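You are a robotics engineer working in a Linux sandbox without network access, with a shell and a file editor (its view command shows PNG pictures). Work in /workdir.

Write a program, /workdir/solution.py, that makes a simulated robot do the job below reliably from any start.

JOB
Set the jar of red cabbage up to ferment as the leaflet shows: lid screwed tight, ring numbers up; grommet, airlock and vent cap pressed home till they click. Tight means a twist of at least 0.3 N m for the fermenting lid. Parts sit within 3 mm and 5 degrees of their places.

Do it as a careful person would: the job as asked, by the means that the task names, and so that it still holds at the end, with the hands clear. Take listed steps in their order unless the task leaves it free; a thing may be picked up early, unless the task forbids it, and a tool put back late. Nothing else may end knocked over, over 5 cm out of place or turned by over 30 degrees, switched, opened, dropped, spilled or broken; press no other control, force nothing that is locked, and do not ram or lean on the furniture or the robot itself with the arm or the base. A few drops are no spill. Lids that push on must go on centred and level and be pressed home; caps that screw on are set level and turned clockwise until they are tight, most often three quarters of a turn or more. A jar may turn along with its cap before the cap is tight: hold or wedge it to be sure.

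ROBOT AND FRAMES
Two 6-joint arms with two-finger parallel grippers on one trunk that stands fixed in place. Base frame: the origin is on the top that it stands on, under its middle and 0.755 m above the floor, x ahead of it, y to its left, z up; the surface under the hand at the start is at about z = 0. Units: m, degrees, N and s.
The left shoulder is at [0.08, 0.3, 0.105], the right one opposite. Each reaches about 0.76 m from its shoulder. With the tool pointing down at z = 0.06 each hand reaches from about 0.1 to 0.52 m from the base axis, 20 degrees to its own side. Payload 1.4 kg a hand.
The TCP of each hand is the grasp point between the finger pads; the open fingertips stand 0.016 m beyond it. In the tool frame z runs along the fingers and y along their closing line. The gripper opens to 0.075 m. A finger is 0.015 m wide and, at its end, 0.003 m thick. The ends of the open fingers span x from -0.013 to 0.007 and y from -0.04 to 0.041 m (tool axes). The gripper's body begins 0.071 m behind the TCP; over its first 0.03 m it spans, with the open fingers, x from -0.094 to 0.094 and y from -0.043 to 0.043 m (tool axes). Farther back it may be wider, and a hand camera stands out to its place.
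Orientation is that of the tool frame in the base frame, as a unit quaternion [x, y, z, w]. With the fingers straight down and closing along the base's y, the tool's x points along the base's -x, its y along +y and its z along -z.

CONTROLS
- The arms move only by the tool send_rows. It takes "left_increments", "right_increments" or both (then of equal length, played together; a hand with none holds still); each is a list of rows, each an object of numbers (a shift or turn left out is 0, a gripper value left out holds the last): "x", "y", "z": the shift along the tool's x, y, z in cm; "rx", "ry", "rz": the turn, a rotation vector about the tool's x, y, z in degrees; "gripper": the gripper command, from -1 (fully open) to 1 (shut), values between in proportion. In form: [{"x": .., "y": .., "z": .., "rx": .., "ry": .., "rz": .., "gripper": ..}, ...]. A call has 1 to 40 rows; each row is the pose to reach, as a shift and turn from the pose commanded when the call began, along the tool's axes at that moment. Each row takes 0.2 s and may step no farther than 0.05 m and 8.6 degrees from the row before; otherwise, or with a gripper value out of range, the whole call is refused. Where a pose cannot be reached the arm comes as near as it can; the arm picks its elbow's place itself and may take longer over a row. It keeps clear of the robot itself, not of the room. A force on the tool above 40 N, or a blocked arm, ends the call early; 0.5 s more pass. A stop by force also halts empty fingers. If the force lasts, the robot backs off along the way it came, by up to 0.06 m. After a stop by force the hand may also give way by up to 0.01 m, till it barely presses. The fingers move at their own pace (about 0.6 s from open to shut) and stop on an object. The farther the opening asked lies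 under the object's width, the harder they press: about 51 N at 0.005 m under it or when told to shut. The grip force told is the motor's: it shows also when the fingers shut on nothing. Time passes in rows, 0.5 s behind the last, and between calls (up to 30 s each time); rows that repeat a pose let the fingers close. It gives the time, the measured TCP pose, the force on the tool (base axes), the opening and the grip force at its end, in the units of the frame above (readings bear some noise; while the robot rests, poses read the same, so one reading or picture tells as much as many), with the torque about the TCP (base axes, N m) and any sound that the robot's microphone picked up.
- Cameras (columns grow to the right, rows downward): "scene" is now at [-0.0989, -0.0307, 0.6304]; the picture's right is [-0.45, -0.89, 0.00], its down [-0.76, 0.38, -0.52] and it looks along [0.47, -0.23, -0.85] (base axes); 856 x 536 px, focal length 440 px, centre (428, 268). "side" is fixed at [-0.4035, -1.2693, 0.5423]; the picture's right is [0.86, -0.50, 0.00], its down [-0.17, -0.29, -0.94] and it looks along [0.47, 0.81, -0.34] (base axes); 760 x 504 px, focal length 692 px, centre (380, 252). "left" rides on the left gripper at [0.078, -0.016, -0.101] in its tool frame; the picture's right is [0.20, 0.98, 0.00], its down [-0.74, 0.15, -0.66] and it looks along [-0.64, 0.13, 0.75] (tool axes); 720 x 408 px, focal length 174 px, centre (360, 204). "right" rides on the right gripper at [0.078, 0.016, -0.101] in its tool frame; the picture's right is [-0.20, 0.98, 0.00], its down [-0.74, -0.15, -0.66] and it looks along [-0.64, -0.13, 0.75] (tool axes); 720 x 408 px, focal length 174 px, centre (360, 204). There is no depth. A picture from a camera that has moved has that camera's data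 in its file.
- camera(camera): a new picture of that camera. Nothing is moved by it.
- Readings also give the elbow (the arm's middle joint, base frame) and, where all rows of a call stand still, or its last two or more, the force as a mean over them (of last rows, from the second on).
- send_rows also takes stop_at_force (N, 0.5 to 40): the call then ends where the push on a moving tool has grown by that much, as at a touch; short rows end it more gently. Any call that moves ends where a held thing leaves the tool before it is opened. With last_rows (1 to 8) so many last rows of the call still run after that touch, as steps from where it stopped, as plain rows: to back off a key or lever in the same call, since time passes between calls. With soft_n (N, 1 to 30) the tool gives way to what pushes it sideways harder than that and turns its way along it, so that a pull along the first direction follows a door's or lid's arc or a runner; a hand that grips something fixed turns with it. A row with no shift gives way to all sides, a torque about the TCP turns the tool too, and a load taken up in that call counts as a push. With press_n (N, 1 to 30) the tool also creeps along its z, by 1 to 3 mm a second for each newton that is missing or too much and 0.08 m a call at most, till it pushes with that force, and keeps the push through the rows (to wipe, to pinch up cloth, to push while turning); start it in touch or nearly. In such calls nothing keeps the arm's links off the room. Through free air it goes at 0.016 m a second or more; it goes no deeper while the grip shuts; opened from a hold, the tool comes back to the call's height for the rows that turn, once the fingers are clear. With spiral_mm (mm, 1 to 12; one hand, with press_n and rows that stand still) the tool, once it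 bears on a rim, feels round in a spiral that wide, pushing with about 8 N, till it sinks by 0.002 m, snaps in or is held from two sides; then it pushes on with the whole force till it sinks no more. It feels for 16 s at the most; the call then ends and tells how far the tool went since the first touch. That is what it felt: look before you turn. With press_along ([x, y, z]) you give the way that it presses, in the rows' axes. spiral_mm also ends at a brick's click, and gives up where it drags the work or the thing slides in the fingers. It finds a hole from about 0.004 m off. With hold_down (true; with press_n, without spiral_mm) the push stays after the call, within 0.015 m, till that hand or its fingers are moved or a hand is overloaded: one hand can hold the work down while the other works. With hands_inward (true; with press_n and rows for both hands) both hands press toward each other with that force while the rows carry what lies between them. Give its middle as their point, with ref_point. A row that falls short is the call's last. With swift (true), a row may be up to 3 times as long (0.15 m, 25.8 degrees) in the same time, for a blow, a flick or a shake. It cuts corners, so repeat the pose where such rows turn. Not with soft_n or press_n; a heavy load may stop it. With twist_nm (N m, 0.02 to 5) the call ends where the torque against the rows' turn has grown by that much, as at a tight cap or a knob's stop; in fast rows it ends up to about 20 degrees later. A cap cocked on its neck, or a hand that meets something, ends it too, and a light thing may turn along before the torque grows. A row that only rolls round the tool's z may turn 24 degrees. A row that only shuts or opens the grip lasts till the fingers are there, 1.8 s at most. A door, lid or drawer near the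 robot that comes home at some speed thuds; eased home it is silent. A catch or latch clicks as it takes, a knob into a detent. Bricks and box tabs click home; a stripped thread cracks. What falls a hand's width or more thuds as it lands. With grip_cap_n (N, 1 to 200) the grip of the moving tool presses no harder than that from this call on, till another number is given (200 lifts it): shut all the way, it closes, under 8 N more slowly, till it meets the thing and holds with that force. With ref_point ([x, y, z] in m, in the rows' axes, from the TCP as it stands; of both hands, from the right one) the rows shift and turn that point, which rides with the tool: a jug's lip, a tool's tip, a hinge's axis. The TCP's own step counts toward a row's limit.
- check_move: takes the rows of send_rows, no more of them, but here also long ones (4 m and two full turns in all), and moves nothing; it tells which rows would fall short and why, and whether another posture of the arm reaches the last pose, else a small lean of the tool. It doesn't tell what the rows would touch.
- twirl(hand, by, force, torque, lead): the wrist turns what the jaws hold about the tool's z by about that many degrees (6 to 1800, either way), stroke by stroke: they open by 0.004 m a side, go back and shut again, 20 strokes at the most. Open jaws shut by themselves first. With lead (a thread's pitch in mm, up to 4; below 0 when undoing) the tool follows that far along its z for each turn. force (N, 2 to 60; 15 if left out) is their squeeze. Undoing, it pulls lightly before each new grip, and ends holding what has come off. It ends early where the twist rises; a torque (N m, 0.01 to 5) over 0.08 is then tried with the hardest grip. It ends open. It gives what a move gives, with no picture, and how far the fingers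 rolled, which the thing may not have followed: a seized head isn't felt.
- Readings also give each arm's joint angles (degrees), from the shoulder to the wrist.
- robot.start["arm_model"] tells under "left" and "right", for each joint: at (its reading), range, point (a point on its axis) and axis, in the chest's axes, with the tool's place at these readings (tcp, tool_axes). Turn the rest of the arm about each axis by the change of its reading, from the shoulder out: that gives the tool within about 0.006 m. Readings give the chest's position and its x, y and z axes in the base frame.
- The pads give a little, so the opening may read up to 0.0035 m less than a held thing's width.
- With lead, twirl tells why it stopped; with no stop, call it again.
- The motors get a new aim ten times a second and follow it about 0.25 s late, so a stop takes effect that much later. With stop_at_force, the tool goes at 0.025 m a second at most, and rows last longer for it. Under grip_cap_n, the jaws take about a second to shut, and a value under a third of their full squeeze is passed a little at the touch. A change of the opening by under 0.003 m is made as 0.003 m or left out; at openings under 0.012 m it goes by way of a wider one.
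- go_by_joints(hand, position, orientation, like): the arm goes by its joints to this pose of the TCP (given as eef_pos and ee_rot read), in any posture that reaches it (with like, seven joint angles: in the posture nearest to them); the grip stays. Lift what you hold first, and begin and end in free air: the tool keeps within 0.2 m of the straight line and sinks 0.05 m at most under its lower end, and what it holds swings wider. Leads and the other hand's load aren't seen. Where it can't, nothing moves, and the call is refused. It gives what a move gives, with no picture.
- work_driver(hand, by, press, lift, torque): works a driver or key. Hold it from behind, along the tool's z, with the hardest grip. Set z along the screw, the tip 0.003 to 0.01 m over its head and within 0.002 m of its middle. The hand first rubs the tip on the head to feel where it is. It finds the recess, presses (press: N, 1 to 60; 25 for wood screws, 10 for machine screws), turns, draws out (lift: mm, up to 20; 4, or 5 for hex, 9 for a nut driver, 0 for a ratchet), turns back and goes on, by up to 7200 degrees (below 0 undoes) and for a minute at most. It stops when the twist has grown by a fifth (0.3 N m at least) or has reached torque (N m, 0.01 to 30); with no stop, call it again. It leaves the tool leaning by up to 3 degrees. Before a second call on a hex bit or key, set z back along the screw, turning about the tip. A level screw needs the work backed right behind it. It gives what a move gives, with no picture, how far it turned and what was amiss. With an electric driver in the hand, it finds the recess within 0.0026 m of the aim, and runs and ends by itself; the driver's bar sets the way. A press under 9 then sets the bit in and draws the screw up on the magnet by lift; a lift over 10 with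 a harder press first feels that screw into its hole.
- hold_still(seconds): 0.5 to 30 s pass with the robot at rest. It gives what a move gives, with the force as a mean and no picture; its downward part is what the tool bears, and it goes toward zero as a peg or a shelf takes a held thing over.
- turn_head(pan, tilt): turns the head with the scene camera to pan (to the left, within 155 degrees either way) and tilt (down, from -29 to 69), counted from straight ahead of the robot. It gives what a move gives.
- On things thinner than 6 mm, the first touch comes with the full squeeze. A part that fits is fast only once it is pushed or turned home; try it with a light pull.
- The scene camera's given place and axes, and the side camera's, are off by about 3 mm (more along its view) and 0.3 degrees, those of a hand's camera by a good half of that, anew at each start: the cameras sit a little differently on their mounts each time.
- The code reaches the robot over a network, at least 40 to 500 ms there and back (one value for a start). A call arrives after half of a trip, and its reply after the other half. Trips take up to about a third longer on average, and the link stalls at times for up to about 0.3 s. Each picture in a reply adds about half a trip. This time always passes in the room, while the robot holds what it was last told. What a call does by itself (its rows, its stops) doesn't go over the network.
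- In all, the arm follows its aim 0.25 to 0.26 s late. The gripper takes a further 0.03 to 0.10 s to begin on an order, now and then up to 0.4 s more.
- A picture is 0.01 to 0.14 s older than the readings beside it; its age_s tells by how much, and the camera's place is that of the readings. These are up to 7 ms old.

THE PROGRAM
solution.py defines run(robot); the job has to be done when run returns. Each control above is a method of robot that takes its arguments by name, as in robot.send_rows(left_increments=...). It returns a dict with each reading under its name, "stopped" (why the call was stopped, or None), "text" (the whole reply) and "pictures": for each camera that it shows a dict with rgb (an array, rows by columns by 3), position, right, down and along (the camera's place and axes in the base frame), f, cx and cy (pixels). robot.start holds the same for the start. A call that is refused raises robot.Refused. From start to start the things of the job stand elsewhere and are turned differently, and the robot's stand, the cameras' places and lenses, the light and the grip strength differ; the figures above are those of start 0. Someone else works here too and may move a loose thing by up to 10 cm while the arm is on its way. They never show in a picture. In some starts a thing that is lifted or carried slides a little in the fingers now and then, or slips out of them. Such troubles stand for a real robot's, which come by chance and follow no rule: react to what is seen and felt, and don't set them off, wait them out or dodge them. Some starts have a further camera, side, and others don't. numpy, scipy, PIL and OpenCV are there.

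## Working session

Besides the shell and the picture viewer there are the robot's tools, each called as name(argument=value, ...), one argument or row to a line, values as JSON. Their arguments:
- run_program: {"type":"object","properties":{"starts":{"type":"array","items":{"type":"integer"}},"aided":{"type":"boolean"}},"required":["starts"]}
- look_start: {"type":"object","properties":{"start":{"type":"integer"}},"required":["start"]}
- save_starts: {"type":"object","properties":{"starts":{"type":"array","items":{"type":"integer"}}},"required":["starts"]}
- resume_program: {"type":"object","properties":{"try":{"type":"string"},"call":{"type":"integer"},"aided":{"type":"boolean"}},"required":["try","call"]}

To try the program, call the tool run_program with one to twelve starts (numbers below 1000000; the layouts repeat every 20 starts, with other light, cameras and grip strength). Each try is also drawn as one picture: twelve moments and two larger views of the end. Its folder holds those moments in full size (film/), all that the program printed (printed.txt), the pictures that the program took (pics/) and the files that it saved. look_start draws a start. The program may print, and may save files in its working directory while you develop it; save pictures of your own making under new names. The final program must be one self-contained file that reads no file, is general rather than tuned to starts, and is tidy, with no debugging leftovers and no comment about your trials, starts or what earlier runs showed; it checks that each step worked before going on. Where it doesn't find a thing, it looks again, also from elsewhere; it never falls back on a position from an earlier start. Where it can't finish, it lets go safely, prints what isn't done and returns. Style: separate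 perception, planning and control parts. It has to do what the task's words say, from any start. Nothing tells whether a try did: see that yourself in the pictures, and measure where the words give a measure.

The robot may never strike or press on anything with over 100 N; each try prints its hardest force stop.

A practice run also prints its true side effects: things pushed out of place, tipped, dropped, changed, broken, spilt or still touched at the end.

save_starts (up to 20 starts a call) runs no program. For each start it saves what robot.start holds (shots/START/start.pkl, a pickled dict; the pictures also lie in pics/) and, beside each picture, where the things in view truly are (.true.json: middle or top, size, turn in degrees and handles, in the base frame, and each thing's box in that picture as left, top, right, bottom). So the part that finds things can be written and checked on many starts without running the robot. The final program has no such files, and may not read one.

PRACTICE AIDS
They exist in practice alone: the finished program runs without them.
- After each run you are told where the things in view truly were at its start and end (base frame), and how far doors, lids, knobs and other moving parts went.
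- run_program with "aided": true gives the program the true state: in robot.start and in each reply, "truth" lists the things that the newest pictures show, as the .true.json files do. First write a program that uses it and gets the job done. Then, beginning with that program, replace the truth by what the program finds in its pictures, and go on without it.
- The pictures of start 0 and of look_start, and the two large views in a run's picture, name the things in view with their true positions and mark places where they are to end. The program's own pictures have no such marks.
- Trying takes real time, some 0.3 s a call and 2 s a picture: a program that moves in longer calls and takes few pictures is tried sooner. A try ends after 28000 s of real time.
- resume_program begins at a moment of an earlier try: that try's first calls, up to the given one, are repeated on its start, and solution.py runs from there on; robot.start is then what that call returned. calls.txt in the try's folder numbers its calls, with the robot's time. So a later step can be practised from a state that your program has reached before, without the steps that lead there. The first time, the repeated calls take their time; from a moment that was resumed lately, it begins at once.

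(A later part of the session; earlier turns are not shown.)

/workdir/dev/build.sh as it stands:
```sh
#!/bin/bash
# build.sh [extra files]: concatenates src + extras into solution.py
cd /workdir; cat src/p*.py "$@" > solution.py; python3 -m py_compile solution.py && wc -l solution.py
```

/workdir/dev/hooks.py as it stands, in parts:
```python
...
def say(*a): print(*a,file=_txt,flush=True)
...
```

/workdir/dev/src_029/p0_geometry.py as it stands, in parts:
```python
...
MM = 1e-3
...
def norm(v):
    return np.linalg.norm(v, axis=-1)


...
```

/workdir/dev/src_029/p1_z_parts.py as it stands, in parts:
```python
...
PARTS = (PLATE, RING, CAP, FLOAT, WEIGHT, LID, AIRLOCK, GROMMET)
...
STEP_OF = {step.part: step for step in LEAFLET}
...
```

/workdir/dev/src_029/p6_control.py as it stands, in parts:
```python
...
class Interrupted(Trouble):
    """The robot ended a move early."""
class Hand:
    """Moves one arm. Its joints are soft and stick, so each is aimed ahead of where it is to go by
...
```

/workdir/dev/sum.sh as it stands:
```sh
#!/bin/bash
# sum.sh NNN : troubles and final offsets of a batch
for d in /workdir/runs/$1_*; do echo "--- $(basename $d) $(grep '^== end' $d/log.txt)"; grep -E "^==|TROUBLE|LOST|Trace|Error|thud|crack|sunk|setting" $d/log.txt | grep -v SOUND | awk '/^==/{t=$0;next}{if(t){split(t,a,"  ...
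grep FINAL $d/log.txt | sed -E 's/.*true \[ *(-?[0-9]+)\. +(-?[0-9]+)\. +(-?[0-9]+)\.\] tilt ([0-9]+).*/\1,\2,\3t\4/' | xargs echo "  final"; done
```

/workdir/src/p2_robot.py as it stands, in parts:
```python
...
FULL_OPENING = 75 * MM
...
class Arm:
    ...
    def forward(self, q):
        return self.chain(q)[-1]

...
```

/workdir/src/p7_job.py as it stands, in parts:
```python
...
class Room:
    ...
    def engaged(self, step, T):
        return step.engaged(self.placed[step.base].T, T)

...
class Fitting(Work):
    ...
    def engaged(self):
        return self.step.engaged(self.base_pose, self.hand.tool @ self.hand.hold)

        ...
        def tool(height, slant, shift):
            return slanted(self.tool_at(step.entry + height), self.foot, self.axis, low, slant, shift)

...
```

```bash
cd /workdir && cat > dev/e_drop.py <<'EOF'

# ---- dev: drop injection
_DROP={}
_send=Hand.send
def _s(self,aims,gripper=None,**options):
    part=self.part; room=_G.get('room')
    if 'rng' not in _DROP:
        st=self.rig.robot.start; rng=_DROP['rng']=np.random.default_rng(int(abs(st['left_eef_pos'][2]*1e4)+abs(st['right_eef_pos'][0])*1e8+st['pictures']['scene']['rgb'].sum())%2**31 if st['clock']<1 else int(_time.time()))
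        for p in PARTS: _DROP[p]=rng.uniform(.02,.4) if rng.uniform()<DROP_RATE.get(p,DROP_RATE[None]) else np.inf
    if part and gripper is None and np.isfinite(_DROP[part]) and not room.engaged(STEP_OF[part],self.tool@self.hold):
        P=self.arm.forward(np.r_[[self.aim],aims])[:,:3,3]; gone=np.cumsum(norm(np.diff(P,axis=0)))
        if gone[-1]>_DROP[part]:
            k=int((gone>_DROP[part]).argmax()); _DROP[part]=np.inf
            if k: _send(self,aims[:k])
            say('  DROP',part.name,'from',np.round((self.tool@self.hold)[:3,3]/MM),'resume at',_G['calls']+2)
            try: _send(self,np.r_[aims[k:k+1],aims[k:k+1]],float(1-2*(self.width+5*MM)/FULL_OPENING),grip_cap_n=200)
            except Interrupted: pass
            _send(self,np.array([self.aim]*6))
            self.aim,self.way,self.load,self.lost=self.q+self.bias,np.zeros(6),np.zeros(6),True
            raise Interrupted('dropped on purpose')
        _DROP[part]-=gone[-1]
    _send(self,aims,gripper,**options)
Hand.send=_s
DROP_RATE={None:.4}
EOF
sed -i 's/|setting"/|setting|DROP|on jar|not on the"/' dev/sum.sh; dev/build.sh dev/hooks.py dev/e_drop.py
```

```text
3004 solution.py
```

run_program(
  starts=[107,114,115,118,119,120,121,122,124,126,128,130],
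  aided=true,
)

```text
start 107: the program ran to its end; ended at 2540 s after 812 calls; force stops 0; side effects: none; picture: runs/031_start107/film.png
truly, at the start (base frame, m): press plate middle [0.245, 0.065, 0.033], turned -90.0 degrees; stoneware weight middle [0.429, -0.016, 0.025], turned -123.0 degrees; day counter ring middle [0.171, -0.194, 0.014], turned 113.0 degrees; airlock float middle [0.312, -0.266, 0.026], turned -111.0 degrees; fermenting lid middle [0.233, 0.179, 0.037], turned -66.0 degrees; grommet middle [0.186, -0.127, 0.021], turned 5.0 degrees; airlock middle [0.483, -0.216, 0.016], turned -20.0 degrees; vent cap middle [0.395, -0.104, 0.018], turned -15.0 degrees; jar of red cabbage middle [0.3, -0.07, 0.075], turned -90.0 degrees; dinner candle middle [0.649, 0.305, 0.238], turned 66.0 degrees; candlestick middle [0.649, 0.304, 0.07], turned -118.0 degrees; fermenting board middle [0.3, -0.07, 0.019], turned -90.0 degrees; serving turntable middle [0.65, -0.512, 0.022], turned to -0.0 degrees (shut 0.0, open 360.0); dinner candle middle [0.7, 0.489, 0.238], turned 98.0 degrees; candlestick middle [0.701, 0.488, 0.07], turned -86.0 degrees; leaflet middle [0.665, 0.0, 0.133], turned -90.0 degrees
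truly, at the end (base frame, m): press plate middle [0.3, -0.069, 0.113], turned -103.0 degrees; stoneware weight middle [0.301, -0.069, 0.111], turned -153.0 degrees; day counter ring middle [0.17, -0.194, 0.014], turned 113.0 degrees; airlock float middle [0.312, -0.266, 0.026], turned -111.0 degrees; fermenting lid middle [0.322, 0.018, 0.037], turned 14.0 degrees; grommet middle [0.186, -0.127, 0.021], turned 5.0 degrees; airlock middle [0.483, -0.216, 0.016], turned -20.0 degrees; vent cap middle [0.395, -0.104, 0.018], turned -15.0 degrees; jar of red cabbage middle [0.3, -0.07, 0.075], turned -90.0 degrees; fermenting board middle [0.3, -0.07, 0.019], turned -90.0 degrees; dinner candle middle [0.649, 0.305, 0.238], turned 66.0 degrees
truly, parts that move: serving turntable turns from 0 (shut) to 360 (open) degrees: -0 at the start, -0 to -0 on the way, -0 at the end
Not done: fermenting lid, day counter ring, grommet, airlock, airlock float, vent cap (the fingers do not get round the fermenting lid)

start 114: the program ran to its end; ended at 958 s after 533 calls; force stops 0; side effects: none; picture: runs/031_start114/film.png
truly, at the start (base frame, m): press plate middle [0.245, 0.265, 0.033], turned -90.0 degrees; stoneware weight middle [0.351, 0.36, 0.028], turned 96.0 degrees; day counter ring middle [0.403, 0.112, 0.017], turned 91.0 degrees; airlock float middle [0.307, -0.026, 0.026], turned -169.0 degrees; fermenting lid middle [0.212, 0.367, 0.037], turned 11.0 degrees; grommet middle [0.325, -0.075, 0.021], turned -123.0 degrees; airlock middle [0.262, -0.151, 0.028], turned -4.0 degrees; vent cap middle [0.182, -0.094, 0.018], turned 52.0 degrees; jar of red cabbage middle [0.3, 0.13, 0.075], turned -90.0 degrees; fermenting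 board middle [0.3, 0.13, 0.019], turned -90.0 degrees; leaflet middle [0.665, 0.2, 0.133], turned -90.0 degrees; serving turntable middle [0.668, -0.46, 0.022], turned to -0.0 degrees (shut 0.0, open 360.0); candlestick middle [0.677, 0.504, 0.07], turned -86.0 degrees; dinner candle middle [0.677, 0.506, 0.238], turned 98.0 degrees; salt shaker middle [0.649, -0.568, 0.06], turned -87.0 degrees; pepper shaker middle [0.7, -0.565, 0.06], turned -87.0 degrees
truly, at the end (base frame, m): press plate middle [0.299, 0.13, 0.113], turned -121.0 degrees; stoneware weight middle [0.3, 0.13, 0.111], turned 72.0 degrees; day counter ring middle [0.3, 0.131, 0.164], turned 83.0 degrees; airlock float middle [0.3, 0.131, 0.212], turned -176.0 degrees; fermenting lid middle [0.3, 0.13, 0.146], turned -127.0 degrees; grommet middle [0.3, 0.13, 0.171], turned -105.0 degrees; airlock middle [0.3, 0.13, 0.203], turned 154.0 degrees; vent cap middle [0.3, 0.13, 0.239], turned 120.0 degrees; jar of red cabbage middle [0.3, 0.13, 0.075], turned -95.0 degrees; fermenting board middle [0.3, 0.13, 0.019], turned -90.0 degrees; dinner candle middle [0.677, 0.506, 0.238], turned 98.0 degrees
truly, parts that move: serving turntable turns from 0 (shut) to 360 (open) degrees: -0 at the start, -0 to -0 on the way, -0 at the end

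start 115: the program ran to its end; ended at 1359 s after 506 calls; force stops 0; side effects: none; picture: runs/031_start115/film.png
truly, at the start (base frame, m): press plate middle [0.182, 0.165, 0.033], turned -31.0 degrees; stoneware weight middle [0.388, 0.041, 0.028], turned 89.0 degrees; day counter ring middle [0.402, -0.117, 0.017], turned -9.0 degrees; airlock float middle [0.359, -0.294, 0.026], turned 113.0 degrees; fermenting lid middle [0.308, 0.234, 0.037], turned -66.0 degrees; grommet middle [0.365, -0.244, 0.021], turned -7.0 degrees; airlock middle [0.257, -0.219, 0.028], turned 175.0 degrees; vent cap middle [0.265, -0.404, 0.006], turned 62.0 degrees; jar of red cabbage middle [0.3, -0.07, 0.075], turned -90.0 degrees; candlestick middle [0.642, 0.295, 0.07], turned -63.0 degrees; dinner candle middle [0.641, 0.296, 0.238], turned 121.0 degrees; fermenting board middle [0.3, -0.07, 0.019], turned -90.0 degrees; candlestick middle [0.645, 0.461, 0.07], turned -93.0 degrees; dinner candle middle [0.645, 0.462, 0.238], turned 91.0 degrees; serving turntable middle [0.638, -0.537, 0.022], turned to -0.0 degrees (shut 0.0, open 360.0); leaflet middle [0.665, 0.0, 0.133], turned -90.0 degrees
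truly, at the end (base frame, m): press plate middle [0.299, -0.07, 0.113], turned -37.0 degrees; stoneware weight middle [0.3, -0.07, 0.111], turned 113.0 degrees; day counter ring middle [0.402, -0.117, 0.017], turned -9.0 degrees; airlock float middle [0.359, -0.294, 0.026], turned 113.0 degrees; fermenting lid middle [0.525, 0.017, 0.025], turned -76.0 degrees; grommet middle [0.365, -0.244, 0.021], turned -7.0 degrees; airlock middle [0.297, -0.299, 0.028], turned -145.0 degrees; vent cap middle [0.265, -0.404, 0.006], turned 62.0 degrees; jar of red cabbage middle [0.3, -0.07, 0.075], turned -90.0 degrees; fermenting board middle [0.3, -0.07, 0.019], turned -90.0 degrees; dinner candle middle [0.645, 0.462, 0.238], turned 91.0 degrees; dinner candle middle [0.641, 0.296, 0.238], turned 121.0 degrees; candlestick middle [0.645, 0.461, 0.07], turned -93.0 degrees; candlestick middle [0.642, 0.295, 0.07], turned -63.0 degrees; serving turntable middle [0.638, -0.537, 0.022], turned to -0.0 degrees (shut 0.0, open 360.0)
truly, parts that move: serving turntable turns from 0 (shut) to 360 (open) degrees: -0 at the start, -0 to -0 on the way, -0 at the end
Not done: fermenting lid, day counter ring, grommet, airlock, airlock float, vent cap (the fermenting lid is nowhere to be seen)

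start 118: the program ran to its end; ended at 1105 s after 500 calls; force stops 0; side effects: kraut airlock on the floor; picture: runs/031_start118/film.png
truly, at the start (base frame, m): press plate middle [0.31, -0.122, 0.033], turned -71.0 degrees; stoneware weight middle [0.413, 0.109, 0.028], turned -107.0 degrees; day counter ring middle [0.21, -0.064, 0.017], turned 6.0 degrees; airlock float middle [0.208, 0.027, 0.026], turned -161.0 degrees; fermenting lid middle [0.234, 0.324, 0.037], turned 35.0 degrees; grommet middle [0.196, -0.165, 0.021], turned -115.0 degrees; airlock middle [0.409, -0.263, 0.028], turned -79.0 degrees; vent cap middle [0.424, -0.161, 0.016], turned -171.0 degrees; candlestick middle [0.641, 0.401, 0.07], turned -62.0 degrees; dinner candle middle [0.64, 0.402, 0.238], turned 123.0 degrees; jar of red cabbage middle [0.3, 0.03, 0.075], turned -90.0 degrees; fermenting board middle [0.3, 0.03, 0.019], turned -90.0 degrees; leaflet middle [0.665, 0.1, 0.133], turned -90.0 degrees; serving turntable middle [0.67, -0.513, 0.022], turned to -0.0 degrees (shut 0.0, open 360.0); salt shaker middle [0.646, -0.621, 0.06], turned -89.0 degrees; candlestick middle [0.689, 0.573, 0.07], turned -85.0 degrees
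truly, at the end (base frame, m): press plate middle [0.299, 0.031, 0.113], turned -53.0 degrees; stoneware weight middle [0.299, 0.03, 0.111], turned -127.0 degrees; day counter ring middle [0.3, 0.03, 0.164], turned -7.0 degrees; airlock float middle [0.208, 0.027, 0.026], turned -161.0 degrees; fermenting lid middle [0.3, 0.03, 0.146], turned -153.0 degrees; grommet middle [0.3, 0.03, 0.171], turned -118.0 degrees; airlock middle [0.994, -0.367, -0.739], turned 64.0 degrees; vent cap middle [0.425, -0.161, 0.016], turned -171.0 degrees; dinner candle middle [0.64, 0.402, 0.238], turned 123.0 degrees; jar of red cabbage middle [0.3, 0.03, 0.075], turned -94.0 degrees; candlestick middle [0.641, 0.401, 0.07], turned -62.0 degrees; fermenting board middle [0.3, 0.03, 0.019], turned -90.0 degrees
truly, parts that move: serving turntable turns from 0 (shut) to 360 (open) degrees: -0 at the start, -0 to -0 on the way, -0 at the end
Not done: airlock, airlock float, vent cap (the airlock is nowhere to be seen)

start 119: the program ran to its end; ended at 1094 s after 590 calls; force stops 0; side effects: none; picture: runs/031_start119/film.png
truly, at the start (base frame, m): press plate middle [0.138, 0.196, 0.033], turned -178.0 degrees; stoneware weight middle [0.269, 0.087, 0.028], turned -64.0 degrees; day counter ring middle [0.351, -0.123, 0.017], turned 90.0 degrees; airlock float middle [0.383, -0.058, 0.014], turned 93.0 degrees; fermenting lid middle [0.25, 0.225, 0.037], turned -90.0 degrees; grommet middle [0.159, -0.256, 0.021], turned 77.0 degrees; airlock middle [0.343, -0.304, 0.028], turned -14.0 degrees; vent cap middle [0.224, -0.343, 0.013], turned -175.0 degrees; candlestick middle [0.631, 0.366, 0.07], turned -107.0 degrees; dinner candle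 middle [0.631, 0.367, 0.238], turned 78.0 degrees; jar of red cabbage middle [0.25, -0.02, 0.075], turned -90.0 degrees; leaflet middle [0.615, 0.05, 0.133], turned -90.0 degrees; serving turntable middle [0.591, -0.541, 0.022], turned to -0.0 degrees (shut 0.0, open 360.0); fermenting board middle [0.25, -0.02, 0.019], turned -90.0 degrees; candlestick middle [0.655, 0.513, 0.07], turned -88.0 degrees; dinner candle middle [0.654, 0.515, 0.238], turned 96.0 degrees
truly, at the end (base frame, m): press plate middle [0.25, -0.018, 0.113], turned 110.0 degrees; stoneware weight middle [0.251, -0.018, 0.111], turned -27.0 degrees; day counter ring middle [0.249, -0.02, 0.165], turned 100.0 degrees; airlock float middle [0.249, -0.021, 0.212], turned 11.0 degrees; fermenting lid middle [0.25, -0.019, 0.146], turned 150.0 degrees; grommet middle [0.25, -0.019, 0.171], turned 121.0 degrees; airlock middle [0.25, -0.019, 0.203], turned 165.0 degrees; vent cap middle [0.25, -0.019, 0.239], turned -31.0 degrees; dinner candle middle [0.631, 0.367, 0.238], turned 78.0 degrees; serving turntable middle [0.591, -0.541, 0.022], turned to -0.0 degrees (shut 0.0, open 360.0); jar of red cabbage middle [0.25, -0.019, 0.075], turned -91.0 degrees; dinner candle middle [0.654, 0.515, 0.238], turned 96.0 degrees; candlestick middle [0.631, 0.366, 0.07], turned -107.0 degrees; salt shaker middle [0.569, -0.649, 0.06], turned -89.0 degrees; fermenting board middle [0.25, -0.02, 0.019], turned -90.0 degrees
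truly, parts that move: serving turntable turns from 0 (shut) to 360 (open) degrees: -0 at the start, -0 to -0 on the way, -0 at the end

start 120: the program ran to its end; ended at 1408 s after 580 calls; force stops 0; side effects: none; picture: runs/031_start120/film.png
truly, at the start (base frame, m): press plate middle [0.163, 0.039, 0.029], turned 141.0 degrees; stoneware weight middle [0.359, -0.071, 0.028], turned 69.0 degrees; day counter ring middle [0.288, -0.486, 0.015], turned 140.0 degrees; airlock float middle [0.201, -0.357, 0.026], turned -103.0 degrees; fermenting lid middle [0.305, 0.135, 0.037], turned -39.0 degrees; grommet middle [0.221, -0.143, 0.021], turned 6.0 degrees; airlock middle [0.246, -0.627, 0.016], turned -76.0 degrees; vent cap middle [0.426, -0.2, 0.015], turned -26.0 degrees; jar of red cabbage middle [0.3, -0.17, 0.075], turned -90.0 degrees; fermenting board middle [0.3, -0.17, 0.019], turned -90.0 degrees; candlestick middle [0.648, 0.203, 0.07], turned -88.0 degrees; dinner candle middle [0.647, 0.204, 0.238], turned 97.0 degrees; candlestick middle [0.685, 0.363, 0.07], turned -95.0 degrees; dinner candle middle [0.684, 0.365, 0.238], turned 89.0 degrees; leaflet middle [0.665, -0.1, 0.133], turned -90.0 degrees; serving turntable middle [0.58, -0.618, 0.022], turned to -0.0 degrees (shut 0.0, open 360.0)
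truly, at the end (base frame, m): press plate middle [0.299, -0.171, 0.113], turned 91.0 degrees; stoneware weight middle [0.299, -0.17, 0.111], turned 96.0 degrees; day counter ring middle [0.361, -0.277, 0.03], turned -162.0 degrees; airlock float middle [0.201, -0.357, 0.026], turned -103.0 degrees; fermenting lid middle [0.3, -0.17, 0.146], turned -166.0 degrees; grommet middle [0.221, -0.143, 0.021], turned 6.0 degrees; airlock middle [0.246, -0.627, 0.016], turned -76.0 degrees; vent cap middle [0.427, -0.2, 0.015], turned -26.0 degrees; jar of red cabbage middle [0.3, -0.17, 0.075], turned -94.0 degrees; fermenting board middle [0.3, -0.17, 0.019], turned -90.0 degrees; serving turntable middle [0.58, -0.618, 0.022], turned to -0.0 degrees (shut 0.0, open 360.0); dinner candle middle [0.684, 0.365, 0.238], turned 89.0 degrees; dinner candle middle [0.647, 0.204, 0.238], turned 97.0 degrees
truly, parts that move: serving turntable turns from 0 (shut) to 360 (open) degrees: -0 at the start, -0 to -0 on the way, -0 at the end
Not done: day counter ring, grommet, airlock, airlock float, vent cap (the day counter ring is nowhere to be seen)

start 121: the program ran to its end; ended at 963 s after 501 calls; force stops 0; side effects: none; picture: runs/031_start121/film.png
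truly, at the start (base frame, m): press plate middle [0.199, 0.048, 0.033], turned -81.0 degrees; stoneware weight middle [0.404, 0.101, 0.028], turned 124.0 degrees; day counter ring middle [0.297, -0.27, 0.017], turned 18.0 degrees; airlock float middle [0.201, -0.288, 0.026], turned 96.0 degrees; fermenting lid middle [0.232, 0.204, 0.037], turned 37.0 degrees; grommet middle [0.286, -0.198, 0.021], turned -130.0 degrees; airlock middle [0.4, -0.219, 0.028], turned -162.0 degrees; vent cap middle [0.214, -0.349, 0.018], turned 71.0 degrees; jar of red cabbage middle [0.3, -0.07, 0.075], turned -90.0 degrees; fermenting board middle [0.3, -0.07, 0.019], turned -90.0 degrees; candlestick middle [0.693, 0.319, 0.07], turned -79.0 degrees; dinner candle middle [0.693, 0.32, 0.238], turned 105.0 degrees; candlestick middle [0.678, 0.48, 0.07], turned -92.0 degrees; dinner candle middle [0.678, 0.482, 0.238], turned 93.0 degrees; leaflet middle [0.665, 0.0, 0.133], turned -90.0 degrees; serving turntable middle [0.644, -0.636, 0.022], turned to -0.0 degrees (shut 0.0, open 360.0)
truly, at the end (base frame, m): press plate middle [0.3, -0.071, 0.113], turned -112.0 degrees; stoneware weight middle [0.301, -0.07, 0.111], turned 98.0 degrees; day counter ring middle [0.3, -0.07, 0.164], turned 68.0 degrees; airlock float middle [0.301, -0.069, 0.212], turned 116.0 degrees; fermenting lid middle [0.3, -0.07, 0.146], turned -116.0 degrees; grommet middle [0.3, -0.07, 0.171], turned -99.0 degrees; airlock middle [0.3, -0.07, 0.203], turned -161.0 degrees; vent cap middle [0.3, -0.07, 0.239], turned -171.0 degrees; jar of red cabbage middle [0.3, -0.07, 0.075], turned -93.0 degrees; fermenting board middle [0.3, -0.07, 0.019], turned -90.0 degrees; dinner candle middle [0.678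, 0.482, 0.238], turned 93.0 degrees
truly, parts that move: serving turntable turns from 0 (shut) to 360 (open) degrees: -0 at the start, -0 to -0 on the way, -0 at the end

start 122: the program ran to its end; ended at 2130 s after 1158 calls; force stops 0; side effects: none; picture: runs/031_start122/film.png
truly, at the start (base frame, m): press plate middle [0.443, 0.018, 0.028], turned -7.0 degrees; stoneware weight middle [0.402, 0.161, 0.028], turned -66.0 degrees; day counter ring middle [0.382, -0.223, 0.017], turned 83.0 degrees; airlock float middle [0.181, -0.026, 0.026], turned -6.0 degrees; fermenting lid middle [0.221, 0.323, 0.037], turned -179.0 degrees; grommet middle [0.256, -0.263, 0.021], turned 170.0 degrees; airlock middle [0.285, -0.187, 0.028], turned -110.0 degrees; vent cap middle [0.26, -0.058, 0.018], turned -128.0 degrees; serving turntable middle [0.614, -0.414, 0.022], turned to -0.0 degrees (shut 0.0, open 360.0); jar of red cabbage middle [0.3, 0.03, 0.075], turned -90.0 degrees; candlestick middle [0.667, 0.4, 0.07], turned -90.0 degrees; fermenting board middle [0.3, 0.03, 0.019], turned -90.0 degrees; salt shaker middle [0.605, -0.523, 0.06], turned -82.0 degrees; leaflet middle [0.665, 0.1, 0.133], turned -90.0 degrees; pepper shaker middle [0.656, -0.515, 0.06], turned -82.0 degrees; candlestick middle [0.7, 0.579, 0.07], turned -90.0 degrees
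truly, at the end (base frame, m): press plate middle [0.3, 0.03, 0.113], turned 3.0 degrees; stoneware weight middle [0.3, 0.03, 0.111], turned -87.0 degrees; day counter ring middle [0.3, 0.029, 0.164], turned 127.0 degrees; airlock float middle [0.3, 0.029, 0.212], turned 58.0 degrees; fermenting lid middle [0.3, 0.03, 0.146], turned -58.0 degrees; grommet middle [0.3, 0.03, 0.171], turned 164.0 degrees; airlock middle [0.3, 0.03, 0.203], turned -104.0 degrees; vent cap middle [0.362, 0.169, 0.018], turned -71.0 degrees; salt shaker middle [0.605, -0.523, 0.06], turned -82.0 degrees; serving turntable middle [0.614, -0.414, 0.022], turned to -0.0 degrees (shut 0.0, open 360.0); turntable foot middle [0.614, -0.414, 0.007], turned -82.0 degrees; jar of red cabbage middle [0.3, 0.03, 0.075], turned -95.0 degrees; dinner candle middle [0.667, 0.402, 0.238], turned 94.0 degrees; fermenting board middle [0.3, 0.03, 0.019], turned -90.0 degrees; pepper shaker middle [0.656, -0.515, 0.06], turned -82.0 degrees; candlestick middle [0.667, 0.4, 0.07], turned -90.0 degrees
truly, parts that move: serving turntable turns from 0 (shut) to 360 (open) degrees: -0 at the start, -0 to -0 on the way, -0 at the end
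Not done: vent cap (the vent cap does not go in)

start 124: the program ran to its end; ended at 340 s after 114 calls; force stops 1, the hardest at 43 N; side effects: kraut plate is still touched; picture: runs/031_start124/film.png
truly, at the start (base frame, m): press plate middle [0.249, 0.131, 0.033], turned -105.0 degrees; stoneware weight middle [0.449, 0.099, 0.022], turned 23.0 degrees; day counter ring middle [0.309, -0.301, 0.012], turned 92.0 degrees; airlock float middle [0.401, -0.055, 0.026], turned 75.0 degrees; fermenting lid middle [0.256, 0.261, 0.037], turned -11.0 degrees; grommet middle [0.209, -0.225, 0.021], turned 174.0 degrees; airlock middle [0.415, 0.006, 0.028], turned 134.0 degrees; vent cap middle [0.354, -0.194, 0.018], turned 120.0 degrees; salt shaker middle [0.566, -0.511, 0.06], turned -123.0 degrees; jar of red cabbage middle [0.3, 0.03, 0.075], turned -90.0 degrees; serving turntable middle [0.645, -0.435, 0.022], turned to -0.0 degrees (shut 0.0, open 360.0); fermenting board middle [0.3, 0.03, 0.019], turned -90.0 degrees; candlestick middle [0.677, 0.407, 0.07], turned -111.0 degrees; dinner candle middle [0.677, 0.408, 0.238], turned 74.0 degrees; leaflet middle [0.665, 0.1, 0.133], turned -90.0 degrees; pepper shaker middle [0.609, -0.539, 0.06], turned -123.0 degrees
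truly, at the end (base frame, m): press plate middle [0.177, 0.199, 0.032], turned -162.0 degrees; stoneware weight middle [0.449, 0.099, 0.022], turned 23.0 degrees; day counter ring middle [0.309, -0.301, 0.012], turned 92.0 degrees; airlock float middle [0.401, -0.055, 0.026], turned 75.0 degrees; fermenting lid middle [0.256, 0.261, 0.037], turned -11.0 degrees; grommet middle [0.209, -0.225, 0.021], turned 174.0 degrees; airlock middle [0.396, 0.029, 0.028], turned 129.0 degrees; vent cap middle [0.354, -0.194, 0.018], turned 120.0 degrees; jar of red cabbage middle [0.3, 0.03, 0.075], turned -90.0 degrees; fermenting board middle [0.3, 0.03, 0.019], turned -90.0 degrees; salt shaker middle [0.566, -0.511, 0.06], turned -123.0 degrees; pepper shaker middle [0.609, -0.539, 0.06], turned -123.0 degrees; serving turntable middle [0.645, -0.435, 0.022], turned to -0.0 degrees (shut 0.0, open 360.0)
truly, parts that move: serving turntable turns from 0 (shut) to 360 (open) degrees: -0 at the start, -0 to -0 on the way, -0 at the end
Not done: press plate, stoneware weight, fermenting lid, day counter ring, grommet, airlock, airlock float, vent cap (send_rows was refused: row 1 steps farther than a row can; nothing moved)
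The hands are not clear: send_rows was refused: row 1 steps farther than a row can; nothing moved

start 126: the program ran to its end; ended at 989 s after 543 calls; force stops 0; side effects: none; picture: runs/031_start126/film.png
truly, at the start (base frame, m): press plate middle [0.133, 0.166, 0.033], turned 6.0 degrees; stoneware weight middle [0.39, 0.106, 0.023], turned 62.0 degrees; day counter ring middle [0.159, -0.265, 0.017], turned -23.0 degrees; airlock float middle [0.225, -0.231, 0.026], turned 130.0 degrees; fermenting lid middle [0.263, 0.305, 0.034], turned 54.0 degrees; grommet middle [0.384, -0.107, 0.011], turned 106.0 degrees; airlock middle [0.253, -0.124, 0.028], turned 120.0 degrees; vent cap middle [0.323, -0.283, 0.018], turned -134.0 degrees; candlestick middle [0.617, 0.379, 0.07], turned -106.0 degrees; dinner candle middle [0.617, 0.38, 0.238], turned 78.0 degrees; jar of red cabbage middle [0.25, -0.02, 0.075], turned -90.0 degrees; leaflet middle [0.615, 0.05, 0.133], turned -90.0 degrees; fermenting board middle [0.25, -0.02, 0.019], turned -90.0 degrees; candlestick middle [0.629, 0.519, 0.07], turned -103.0 degrees; dinner candle middle [0.629, 0.52, 0.238], turned 81.0 degrees; serving turntable middle [0.585, -0.609, 0.022], turned to -0.0 degrees (shut 0.0, open 360.0)
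truly, at the end (base frame, m): press plate middle [0.249, -0.018, 0.113], turned -6.0 degrees; stoneware weight middle [0.249, -0.019, 0.111], turned 10.0 degrees; day counter ring middle [0.25, -0.019, 0.164], turned -102.0 degrees; airlock float middle [0.25, -0.019, 0.212], turned 109.0 degrees; fermenting lid middle [0.25, -0.019, 0.146], turned 176.0 degrees; grommet middle [0.25, -0.019, 0.171], turned -70.0 degrees; airlock middle [0.25, -0.019, 0.203], turned -119.0 degrees; vent cap middle [0.25, -0.019, 0.239], turned -90.0 degrees; dinner candle middle [0.617, 0.38, 0.238], turned 78.0 degrees; dinner candle middle [0.629, 0.52, 0.238], turned 81.0 degrees; candlestick middle [0.617, 0.379, 0.07], turned -106.0 degrees; jar of red cabbage middle [0.25, -0.019, 0.075], turned -92.0 degrees; serving turntable middle [0.585, -0.609, 0.022], turned to -0.0 degrees (shut 0.0, open 360.0); candlestick middle [0.629, 0.519, 0.07], turned -103.0 degrees; fermenting board middle [0.25, -0.02, 0.019], turned -90.0 degrees
truly, parts that move: serving turntable turns from 0 (shut) to 360 (open) degrees: -0 at the start, -0 to -0 on the way, -0 at the end

start 128: the program ran to its end; ended at 1249 s after 546 calls; force stops 0; side effects: none; picture: runs/031_start128/film.png
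truly, at the start (base frame, m): press plate middle [0.172, 0.162, 0.031], turned -137.0 degrees; stoneware weight middle [0.436, 0.004, 0.024], turned 69.0 degrees; day counter ring middle [0.304, -0.181, 0.017], turned 87.0 degrees; airlock float middle [0.236, -0.297, 0.026], turned -118.0 degrees; fermenting lid middle [0.295, 0.222, 0.037], turned -167.0 degrees; grommet middle [0.38, -0.135, 0.021], turned -121.0 degrees; airlock middle [0.254, 0.03, 0.028], turned 161.0 degrees; vent cap middle [0.381, -0.368, 0.018], turned 59.0 degrees; jar of red cabbage middle [0.3, -0.07, 0.075], turned -90.0 degrees; fermenting board middle [0.3, -0.07, 0.019], turned -90.0 degrees; candlestick middle [0.691, 0.287, 0.07], turned -75.0 degrees; dinner candle middle [0.69, 0.288, 0.238], turned 110.0 degrees; candlestick middle [0.663, 0.463, 0.07], turned -95.0 degrees; dinner candle middle [0.663, 0.464, 0.238], turned 90.0 degrees; leaflet middle [0.665, 0.0, 0.133], turned -90.0 degrees; serving turntable middle [0.662, -0.591, 0.022], turned to -0.0 degrees (shut 0.0, open 360.0)
truly, at the end (base frame, m): press plate middle [0.3, -0.07, 0.113], turned -76.0 degrees; stoneware weight middle [0.3, -0.069, 0.111], turned 155.0 degrees; day counter ring middle [0.304, -0.181, 0.017], turned 87.0 degrees; airlock float middle [0.236, -0.297, 0.026], turned -118.0 degrees; fermenting lid middle [0.326, 0.036, 0.051], turned -147.0 degrees; grommet middle [0.38, -0.135, 0.021], turned -121.0 degrees; airlock middle [0.25, 0.016, 0.028], turned -103.0 degrees; vent cap middle [0.381, -0.368, 0.018], turned 59.0 degrees; jar of red cabbage middle [0.3, -0.07, 0.075], turned -90.0 degrees; fermenting board middle [0.3, -0.07, 0.019], turned -90.0 degrees; dinner candle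 middle [0.663, 0.464, 0.238], turned 90.0 degrees; candlestick middle [0.663, 0.463, 0.07], turned -95.0 degrees
truly, parts that move: serving turntable turns from 0 (shut) to 360 (open) degrees: -0 at the start, -0 to -0 on the way, -0 at the end
Not done: fermenting lid, day counter ring, grommet, airlock, airlock float, vent cap (the fermenting lid is nowhere to be seen)

start 130: the program ran to its end; ended at 1630 s after 853 calls; force stops 0; side effects: none; picture: runs/031_start130/film.png
truly, at the start (base frame, m): press plate middle [0.215, 0.167, 0.033], turned 46.0 degrees; stoneware weight middle [0.428, 0.217, 0.026], turned -177.0 degrees; day counter ring middle [0.414, -0.074, 0.017], turned 103.0 degrees; airlock float middle [0.358, -0.249, 0.026], turned 73.0 degrees; fermenting lid middle [0.257, 0.359, 0.033], turned 33.0 degrees; grommet middle [0.367, -0.193, 0.021], turned 6.0 degrees; airlock middle [0.203, 0.011, 0.028], turned -158.0 degrees; vent cap middle [0.258, -0.227, 0.018], turned 131.0 degrees; jar of red cabbage middle [0.3, 0.03, 0.075], turned -90.0 degrees; fermenting board middle [0.3, 0.03, 0.019], turned -90.0 degrees; serving turntable middle [0.642, -0.452, 0.022], turned to -0.0 degrees (shut 0.0, open 360.0); leaflet middle [0.665, 0.1, 0.133], turned -90.0 degrees; candlestick middle [0.674, 0.447, 0.07], turned -92.0 degrees; dinner candle middle [0.673, 0.449, 0.238], turned 93.0 degrees; salt shaker middle [0.635, -0.562, 0.06], turned -80.0 degrees; pepper shaker middle [0.686, -0.553, 0.06], turned -80.0 degrees
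truly, at the end (base frame, m): press plate middle [0.299, 0.03, 0.113], turned -34.0 degrees; stoneware weight middle [0.299, 0.03, 0.111], turned 126.0 degrees; day counter ring middle [0.299, 0.03, 0.164], turned 122.0 degrees; airlock float middle [0.301, 0.031, 0.212], turned 72.0 degrees; fermenting lid middle [0.3, 0.03, 0.146], turned 162.0 degrees; grommet middle [0.3, 0.03, 0.171], turned 70.0 degrees; airlock middle [0.3, 0.03, 0.203], turned 121.0 degrees; vent cap middle [0.3, 0.03, 0.239], turned 148.0 degrees; jar of red cabbage middle [0.3, 0.03, 0.075], turned -93.0 degrees; fermenting board middle [0.3, 0.03, 0.019], turned -90.0 degrees; dinner candle middle [0.673, 0.449, 0.238], turned 93.0 degrees; serving turntable middle [0.642, -0.452, 0.022], turned to -0.0 degrees (shut 0.0, open 360.0); salt shaker middle [0.635, -0.562, 0.06], turned -80.0 degrees
truly, parts that move: serving turntable turns from 0 (shut) to 360 (open) degrees: -0 at the start, -0 to -0 on the way, -0 at the end
```

```bash
cd /workdir && dev/sum.sh 031 140 | cut -c1-150
```

```text
--- 031_start107 == end t=2540 cpu 1173 calls 812
 [== press plate t=37 resume at 18 cpu 24]
  DROP press plate from [-39. 139. 103.] resume at 33
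TROUBLE dropped on purpose true [-41. 140.  33.] tilt 0 
  LOST press plate
  not on the jar
 [== fermenting lid t=313 resume at 166 cpu 49]
  DROP fermenting lid from [ -0.  24. 192.] resume at 185
TROUBLE dropped on purpose true [-10. 117.  37.] tilt 180 
  LOST fermenting lid
  not on the jar
  not on the jar
  not on the jar
  not on the jar
  not on the jar
  not on the jar
TROUBLE the fingers do not get round the fermenting lid true [ 8. 97. 38.] tilt 174 
  not on the jar
TROUBLE the fingers do not get round the fermenting lid true [ 9. 97. 38.] tilt 175 
  not on the jar
  not on the jar
  not on the jar
  not on the jar
  not on the jar
TROUBLE the fingers do not get round the fermenting lid true [ 9. 91. 38.] tilt 175 
TROUBLE the fingers do not get round the fermenting lid true [15. 90. 37.] tilt 178 
TROUBLE the fingers do not get round the fermenting lid true [16. 89. 37.] tilt 177 
TROUBLE the fingers do not get round the fermenting lid true [19. 89. 37.] tilt 179 
TROUBLE the fingers do not get round the fermenting lid true [22. 88. 37.] tilt 179 
  final 0,1,113t0 1,1,111t0 22,88,37t180 -130,-124,14t20 -114,-57,21t0 183,-146,16t90 12,-196,26t0 95,-34,18t0
--- 031_start114 == end t=958 cpu 116 calls 533
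 [== stoneware weight t=104 resume at 56 cpu 29]
  DROP stoneware weight from [ 58. 212.  90.] resume at 73
TROUBLE dropped on purpose true [ 58. 212.  28.] tilt 0 
  LOST stoneware weight
  not on the jar
 [== day counter ring t=404 resume at 233 cpu 54]
  setting down at [ -70. -130.   17.] [ 0. -0.  1.] cost 5.318895089965406
 [== airlock float t=692 resume at 395 cpu 86]
  DROP airlock float from [   8. -158.   84.] resume at 411
TROUBLE dropped on purpose true [   8. -158.   26.] tilt 0 
  LOST airlock float
    sunk float -0.011 [-2.8 -1.2 -3. ]
  not on the jar
    sunk float 0.042 [ 0.4   0.4  -0.75]
  final -1,0,113t0 0,0,111t0 0,0,146t0 0,1,164t0 0,0,171t0 0,0,203t0 0,1,212t0 0,0,239t0
--- 031_start115 == end t=1349 cpu 483 calls 506
 [== press plate t=34 resume at 18 cpu 20]
  DROP press plate from [-74. 206. 158.] resume at 34
  key heard thud
TROUBLE dropped on purpose true [-76. 207.  33.] tilt 0 
  LOST press plate
  not on the jar
 [== stoneware weight t=195 resume at 98 cpu 35]
  DROP stoneware weight from [ 74.  22. 192.] resume at 115
TROUBLE dropped on purpose true [89. 21. 28.] tilt 0 
  LOST stoneware weight
  not on the jar
  setting down at [-60.  140.   27.5] [0. 0. 1.] cost 3.661860552940424
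 [== fermenting lid t=418 resume at 218 cpu 75]
  DROP fermenting lid from [ 21.  38. 189.] resume at 233
TROUBLE dropped on purpose true [156. 154.  29.] tilt 135 
  LOST fermenting lid
  not on the jar
TROUBLE the fingers do not get round the fermenting lid true [151. 139.  29.] tilt 155 
  not on the jar
TROUBLE the fermenting lid could not be approached true [225.  87.  25.] tilt 180 
  not on the jar
TROUBLE the fermenting lid is nowhere to be seen true [225.  87.  25.] tilt 180 
  not on the jar
TROUBLE the fermenting lid is nowhere to be seen true [225.  87.  25.] tilt 180 
  final -1,0,113t0 0,0,111t0 225,87,25t180 102,-47,17t0 65,-174,21t0 -3,-229,28t90 59,-224,26t0 -35,-334,6t0
--- 031_start118 == end t=1098 cpu 162 calls 500
 [== fermenting lid t=190 resume at 94 cpu 38]
  DROP fermenting lid from [  4. 244. 135.] resume at 110
  key heard thud
TROUBLE dropped on purpose true [  9. 239.  37.] tilt 0 
  LOST fermenting lid
  not on the jar
 [== airlock t=646 resume at 325 cpu 76]
  DROP airlock from [ 117. -287.   81.] resume at 342
TROUBLE dropped on purpose true [ 545. -369. -521.] tilt 99 
  key heard thud, thud
  LOST airlock
  not on the jar
TROUBLE the airlock is nowhere to be seen true [ 694. -397. -739.] tilt 90 
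  not on the jar
TROUBLE no hand can take the airlock true [ 694. -397. -739.] tilt 90 
  not on the jar
TROUBLE the airlock is nowhere to be seen true [ 694. -397. -739.] tilt 90 
  final -1,1,113t0 -1,0,111t0 0,0,146t0 0,0,164t0 0,0,171t0 694,-397,-739t90 -92,-3,26t0 125,-191,16t34
--- 031_start119 == end t=1094 cpu 137 calls 590
 [== press plate t=34 resume at 18 cpu 20]
  DROP press plate from [ -0.  -0. 182.] resume at 36
TROUBLE dropped on purpose true [  0.   0. 113.] tilt 0 
  LOST press plate
  on jar c46 pics [17, 18, 19] plate q0.44 (m0.29 s0.54 sh2.7) at [  0.1   0.6 115.5] tilt 1.4 | true [  0.   0. 113.] tilt 0
 [== grommet t=523 resume at 313 cpu 64]
  setting down at [ 60.  140.   20.5] [-0.  0.  1.] cost 4.731824193866932
 [== airlock float t=746 resume at 427 cpu 95]
  DROP airlock float from [ 86.   1. 271.] resume at 443
  key heard thud
TROUBLE dropped on purpose true [213.  10.  10.] tilt 90 
  LOST airlock float
    sunk float -0.009 [-2.4 -0.  -3. ]
  not on the jar
  setting down at [ 40.  200.   21.8] [ 0.87  0.5  -0.  ] cost 6.323062553717845
    sunk float 0.083 [-1.2  -1.6   0.75]
  final 0,2,113t0 1,2,111t0 0,1,146t0 -1,0,165t0 0,1,171t0 0,1,203t0 -1,-1,212t0 0,1,239t0
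--- 031_start120 == end t=1398 cpu 205 calls 580
 [== press plate t=39 resume at 18 cpu 27]
  DROP press plate from [  5.  18. 186.] resume at 33
TROUBLE dropped on purpose true [  0.  -2. 113.] tilt 0 
  LOST press plate
  on jar c42 pics [15, 16, 17] plate q0.43 (m0.32 s0.51 sh3.0) at [ -0.8  -2.3 115.2] tilt 2.0 | true [  0.  -2. 113.] tilt 0
 [== fermenting lid t=353 resume at 150 cpu 54]
  DROP fermenting lid from [  5. 304.  55.] resume at 168
TROUBLE dropped on purpose true [  5. 303.  37.] tilt 0 
  LOST fermenting lid
  not on the jar
 [== day counter ring t=633 resume at 291 cpu 74]
  DROP day counter ring from [  64. -105.  222.] resume at 308
  key heard thud
TROUBLE dropped on purpose true [  61. -107.   30.] tilt 31 
  LOST day counter ring
  not on the jar
TROUBLE no hand can take the day counter ring true [  61. -107.   30.] tilt 31 
  not on the jar
  not on the jar
TROUBLE the day counter ring is nowhere to be seen true [  61. -107.   30.] tilt 31 
  on jar c480 pics [190] ring q0.47 (m0.48 s0.96 sh0.2) at [-25.2  -6.4 124.6] tilt 28.7 | true [  61. -107.   30.] tilt 31
  not on the jar
TROUBLE the day counter ring is nowhere to be seen true [  61. -107.   30.] tilt 31 
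  final -1,-1,113t0 -1,0,111t0 0,0,146t0 61,-107,30t31 -79,27,21t0 -54,-457,16t90 -99,-187,26t0 127,-30,15t30
--- 031_start121 == end t=962 cpu 111 calls 501
 [== stoneware weight t=108 resume at 52 cpu 24]
  DROP stoneware weight from [  6.   3. 155.] resume at 78
TROUBLE dropped on purpose true [ -1.   0. 111.] tilt 0 
  LOST stoneware weight
  on jar c88 pics [34, 35] weight q0.80 (m0.68 s0.88 sh1.2) at [ -0.7  -0.7 109.8] tilt 0.5 | true [ -1.   0. 111.] tilt 0
 [== grommet t=445 resume at 249 cpu 55]
  DROP grommet from [ -1.  -1. 175.] resume at 275
TROUBLE dropped on purpose true [  0.  -1. 172.] tilt 0 
 [== airlock t=545 resume at 301 cpu 62]
  DROP airlock from [135. -56. 179.] resume at 318
  key heard thud
TROUBLE dropped on purpose true [188. -48.  16.] tilt 90 
  LOST airlock
  not on the jar
  setting down at [-40. 200.  27.] [0.5  0.87 0.  ] cost 3.5440688583975004
 [== airlock float t=781 resume at 404 cpu 92]
    sunk float 0.106 [0.8  0.8  0.75]
  final 0,-1,113t0 1,0,111t0 0,0,146t0 0,0,164t0 0,0,171t0 0,0,203t0 1,1,212t0 0,0,239t0
--- 031_start122 == end t=2129 cpu 225 calls 1158
 [== stoneware weight t=114 resume at 56 cpu 27]
TROUBLE the stoneware weight is not in its place true [ -2.   0. 111.] tilt 0 
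 [== airlock float t=644 resume at 363 cpu 70]
  DROP airlock float from [-82.   1. 181.] resume at 380
  key heard thud
TROUBLE dropped on purpose true [-101.   36.   22.] tilt 90 
  LOST airlock float
    sunk float -0.006 [ 0.8   0.4  -2.25]
  not on the jar
    sunk float 0.091 [-0.4  -1.2   0.75]
 [== vent cap t=838 resume at 452 cpu 90]
  DROP vent cap from [-20. -69. 198.] resume at 468
  key heard thud
TROUBLE dropped on purpose true [ 168. -374.    6.] tilt 180 
  LOST vent cap
  not on the jar
TROUBLE the vent cap does not go in true [  1.   2. 254.] tilt 179 
  setting down at [ 60.  140.   31.1] [ 0.5  -0.87 -0.  ] cost 13.656892228202732
TROUBLE the vent cap does not go in true [  4.  -2. 253.] tilt 179 
  setting down at [-60.  140.   31.1] [-0.87 -0.5  -0.  ] cost 5.552014822837437
TROUBLE the vent cap does not go in true [  3.  -6. 254.] tilt 177 
  setting down at [-40.  200.   31.1] [0. 1. 0.] cost 6.715898874206157
TROUBLE the vent cap does not go in true [  3.   4. 253.] tilt 179 
  setting down at [ 60.  140.   31.1] [ 0.5  -0.87 -0.  ] cost 13.486515581630076
TROUBLE the fingers do not get round the vent cap true [ 58. 139.  32.] tilt 90 
TROUBLE the fingers do not get round the vent cap true [ 58. 139.  32.] tilt 90 
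  setting down at [-40.  200.   31.1] [-0.5   0.87  0.  ] cost 6.695208299992267
TROUBLE the vent cap does not go in true [  3.  -4. 254.] tilt 178 
  setting down at [ 60.  140.   17.5] [ 0. -0.  1.] cost 4.716804635468746
  final 0,0,113t0 0,0,111t0 0,0,146t0 0,-1,164t0 0,0,171t0 0,0,203t0 0,-1,212t0 62,139,18t180
--- 031_start124 == end t=338 cpu 122 calls 114
 [== press plate t=36 resume at 18 cpu 30]
  DROP press plate from [-43.  68. 182.] resume at 34
TROUBLE dropped on purpose true [-87. 124.  29.] tilt 128 
  LOST press plate
  not on the jar
TROUBLE stopped in row 9 (left hand): the force on the tool passed its limit at 43 N (the readings are from after the stop) true [-106.  150
TROUBLE send_rows was refused: row 1 steps farther than a row can; nothing moved true [-124.  169.   32.] tilt 150 
TROUBLE send_rows was refused: row 1 steps farther than a row can; nothing moved true [-124.  169.   32.] tilt 150 
TROUBLE send_rows was refused: row 1 steps farther than a row can; nothing moved true [-124.  169.   32.] tilt 150 (old) 
TROUBLE send_rows was refused: row 1 steps farther than a row can; nothing moved true [-124.  169.   32.] tilt 150 (old) 
TROUBLE send_rows was refused: row 1 steps farther than a row can; nothing moved true [-124.  169.   32.] tilt 150 (old) 
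TROUBLE send_rows was refused: row 1 steps farther than a row can; nothing moved true [-124.  169.   32.] tilt 150 (old) 
  final -123,169,32t150 149,69,22t12 -44,231,37t0 9,-331,12t15 -91,-255,21t0 96,-1,28t90 101,-85,26t0 54,-224,18t0
--- 031_start126 == end t=989 cpu 124 calls 543
 [== day counter ring t=316 resume at 193 cpu 47]
  setting down at [-60. 140.  17.] [-0.  0.  1.] cost 6.772426867636025
  DROP day counter ring from [ -52. -197.  106.] resume at 215
TROUBLE dropped on purpose true [ -78. -169.   17.] tilt 0 
  LOST day counter ring
  not on the jar
 [== grommet t=486 resume at 274 cpu 70]
  DROP grommet from [133. -85.  59.] resume at 289
TROUBLE dropped on purpose true [ 164. -150.   10.] tilt 54 
  LOST grommet
  not on the jar
 [== airlock float t=746 resume at 411 cpu 98]
  DROP airlock float from [ -20. -210.   96.] resume at 427
TROUBLE dropped on purpose true [ -23. -211.   26.] tilt 0 
  LOST airlock float
    sunk float -0.008 [1.2 0.4 0. ]
  not on the jar
    sunk float 0.059 [-0.4 -0.8  0. ]
  final -1,2,113t0 -1,1,111t0 0,1,146t0 0,1,164t0 0,1,171t0 0,1,203t0 0,1,212t0 0,1,239t0
--- 031_start128 == end t=1239 cpu 275 calls 546
 [== stoneware weight t=102 resume at 55 cpu 25]
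  DROP stoneware weight from [ 72.  37. 173.] resume at 72
TROUBLE dropped on purpose true [131.  50.  22.] tilt 131 
  LOST stoneware weight
  not on the jar
  setting down at [-70. 200.  45.] [0.5  0.87 0.  ] cost 47.30024407490996
  setting down at [-70.  200.   27.5] [ 0. -0.  1.] cost 8.081636487866575
 [== fermenting lid t=403 resume at 181 cpu 88]
  DROP fermenting lid from [ 34. 109. 185.] resume at 198
TROUBLE dropped on purpose true [ 26. 106.  51.] tilt 21 
  LOST fermenting lid
  not on the jar
  not on the jar
  not on the jar
  not on the jar
  not on the jar
TROUBLE the fermenting lid is nowhere to be seen true [ 26. 106.  51.] tilt 21 
  not on the jar
TROUBLE the fermenting lid is nowhere to be seen true [ 26. 106.  51.] tilt 21 
  final 0,0,113t0 0,1,111t0 26,106,51t21 4,-111,17t0 80,-65,21t0 -50,86,28t90 -64,-227,26t0 81,-298,18t0
--- 031_start130 == end t=1630 cpu 250 calls 853
 [== press plate t=34 resume at 18 cpu 20]
  DROP press plate from [ -6.  14. 194.] resume at 34
TROUBLE dropped on purpose true [  7. -12. 109.] tilt 128 
  LOST press plate
  on jar c43 pics [15, 16, 17] plate q0.51 (m0.41 s0.58 sh2.9) at [ -2.   11.8 125.9] tilt 63.5 | true [  7. -12. 109.] tilt 128
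  on jar c101 pics [44, 45, 46] plate q0.49 (m0.49 s0.49 sh2.9) at [ -8.   11.9 130. ] tilt 55.3 | true [  7. -12. 109.] tilt 128
  on jar c156 pics [72, 73] plate q0.52 (m0.41 s0.59 sh1.6) at [  7.8 -16.9 106.9] tilt 125.7 | true [  7. -12. 109.] tilt 128
TROUBLE the fingers do not get round the press plate true [  9. -12. 110.] tilt 130 
  on jar c234 pics [107, 108, 109] plate q0.53 (m0.47 s0.57 sh3.0) at [  1.   -1.7 116.3] tilt 2.1 | true [  1.  -2. 113.] tilt 0
 [== grommet t=928 resume at 479 cpu 147]
  DROP grommet from [ 38. -27. 214.] resume at 495
  key heard thud
TROUBLE dropped on purpose true [162. -67.  11.] tilt 90 
  LOST grommet
  not on the jar
  setting down at [-40.  200.   23.6] [ 0.87 -0.5  -0.  ] cost 6.9341233877105495
 [== airlock t=1180 resume at 602 cpu 179]
  setting down at [-40. 200.  27.] [ 0.5   0.87 -0.  ] cost 3.6132395659583816
  DROP airlock from [-58. 148. 132.] resume at 626
  key heard thud
TROUBLE dropped on purpose true [-52. 154.  28.] tilt 90 
  LOST airlock
  not on the jar
 [== airlock float t=1370 resume at 689 cpu 218]
  DROP airlock float from [  66. -267.  100.] resume at 707
TROUBLE dropped on purpose true [  65. -266.   26.] tilt 0 
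  LOST airlock float
    sunk float 0.006 [4.  2.8 1.5]
  not on the jar
    sunk float 0.064 [2.  0.8 0. ]
  final -1,0,113t0 -1,0,111t0 0,0,146t0 -1,0,164t0 0,0,171t0 0,0,203t0 1,1,212t0 0,0,239t0
```

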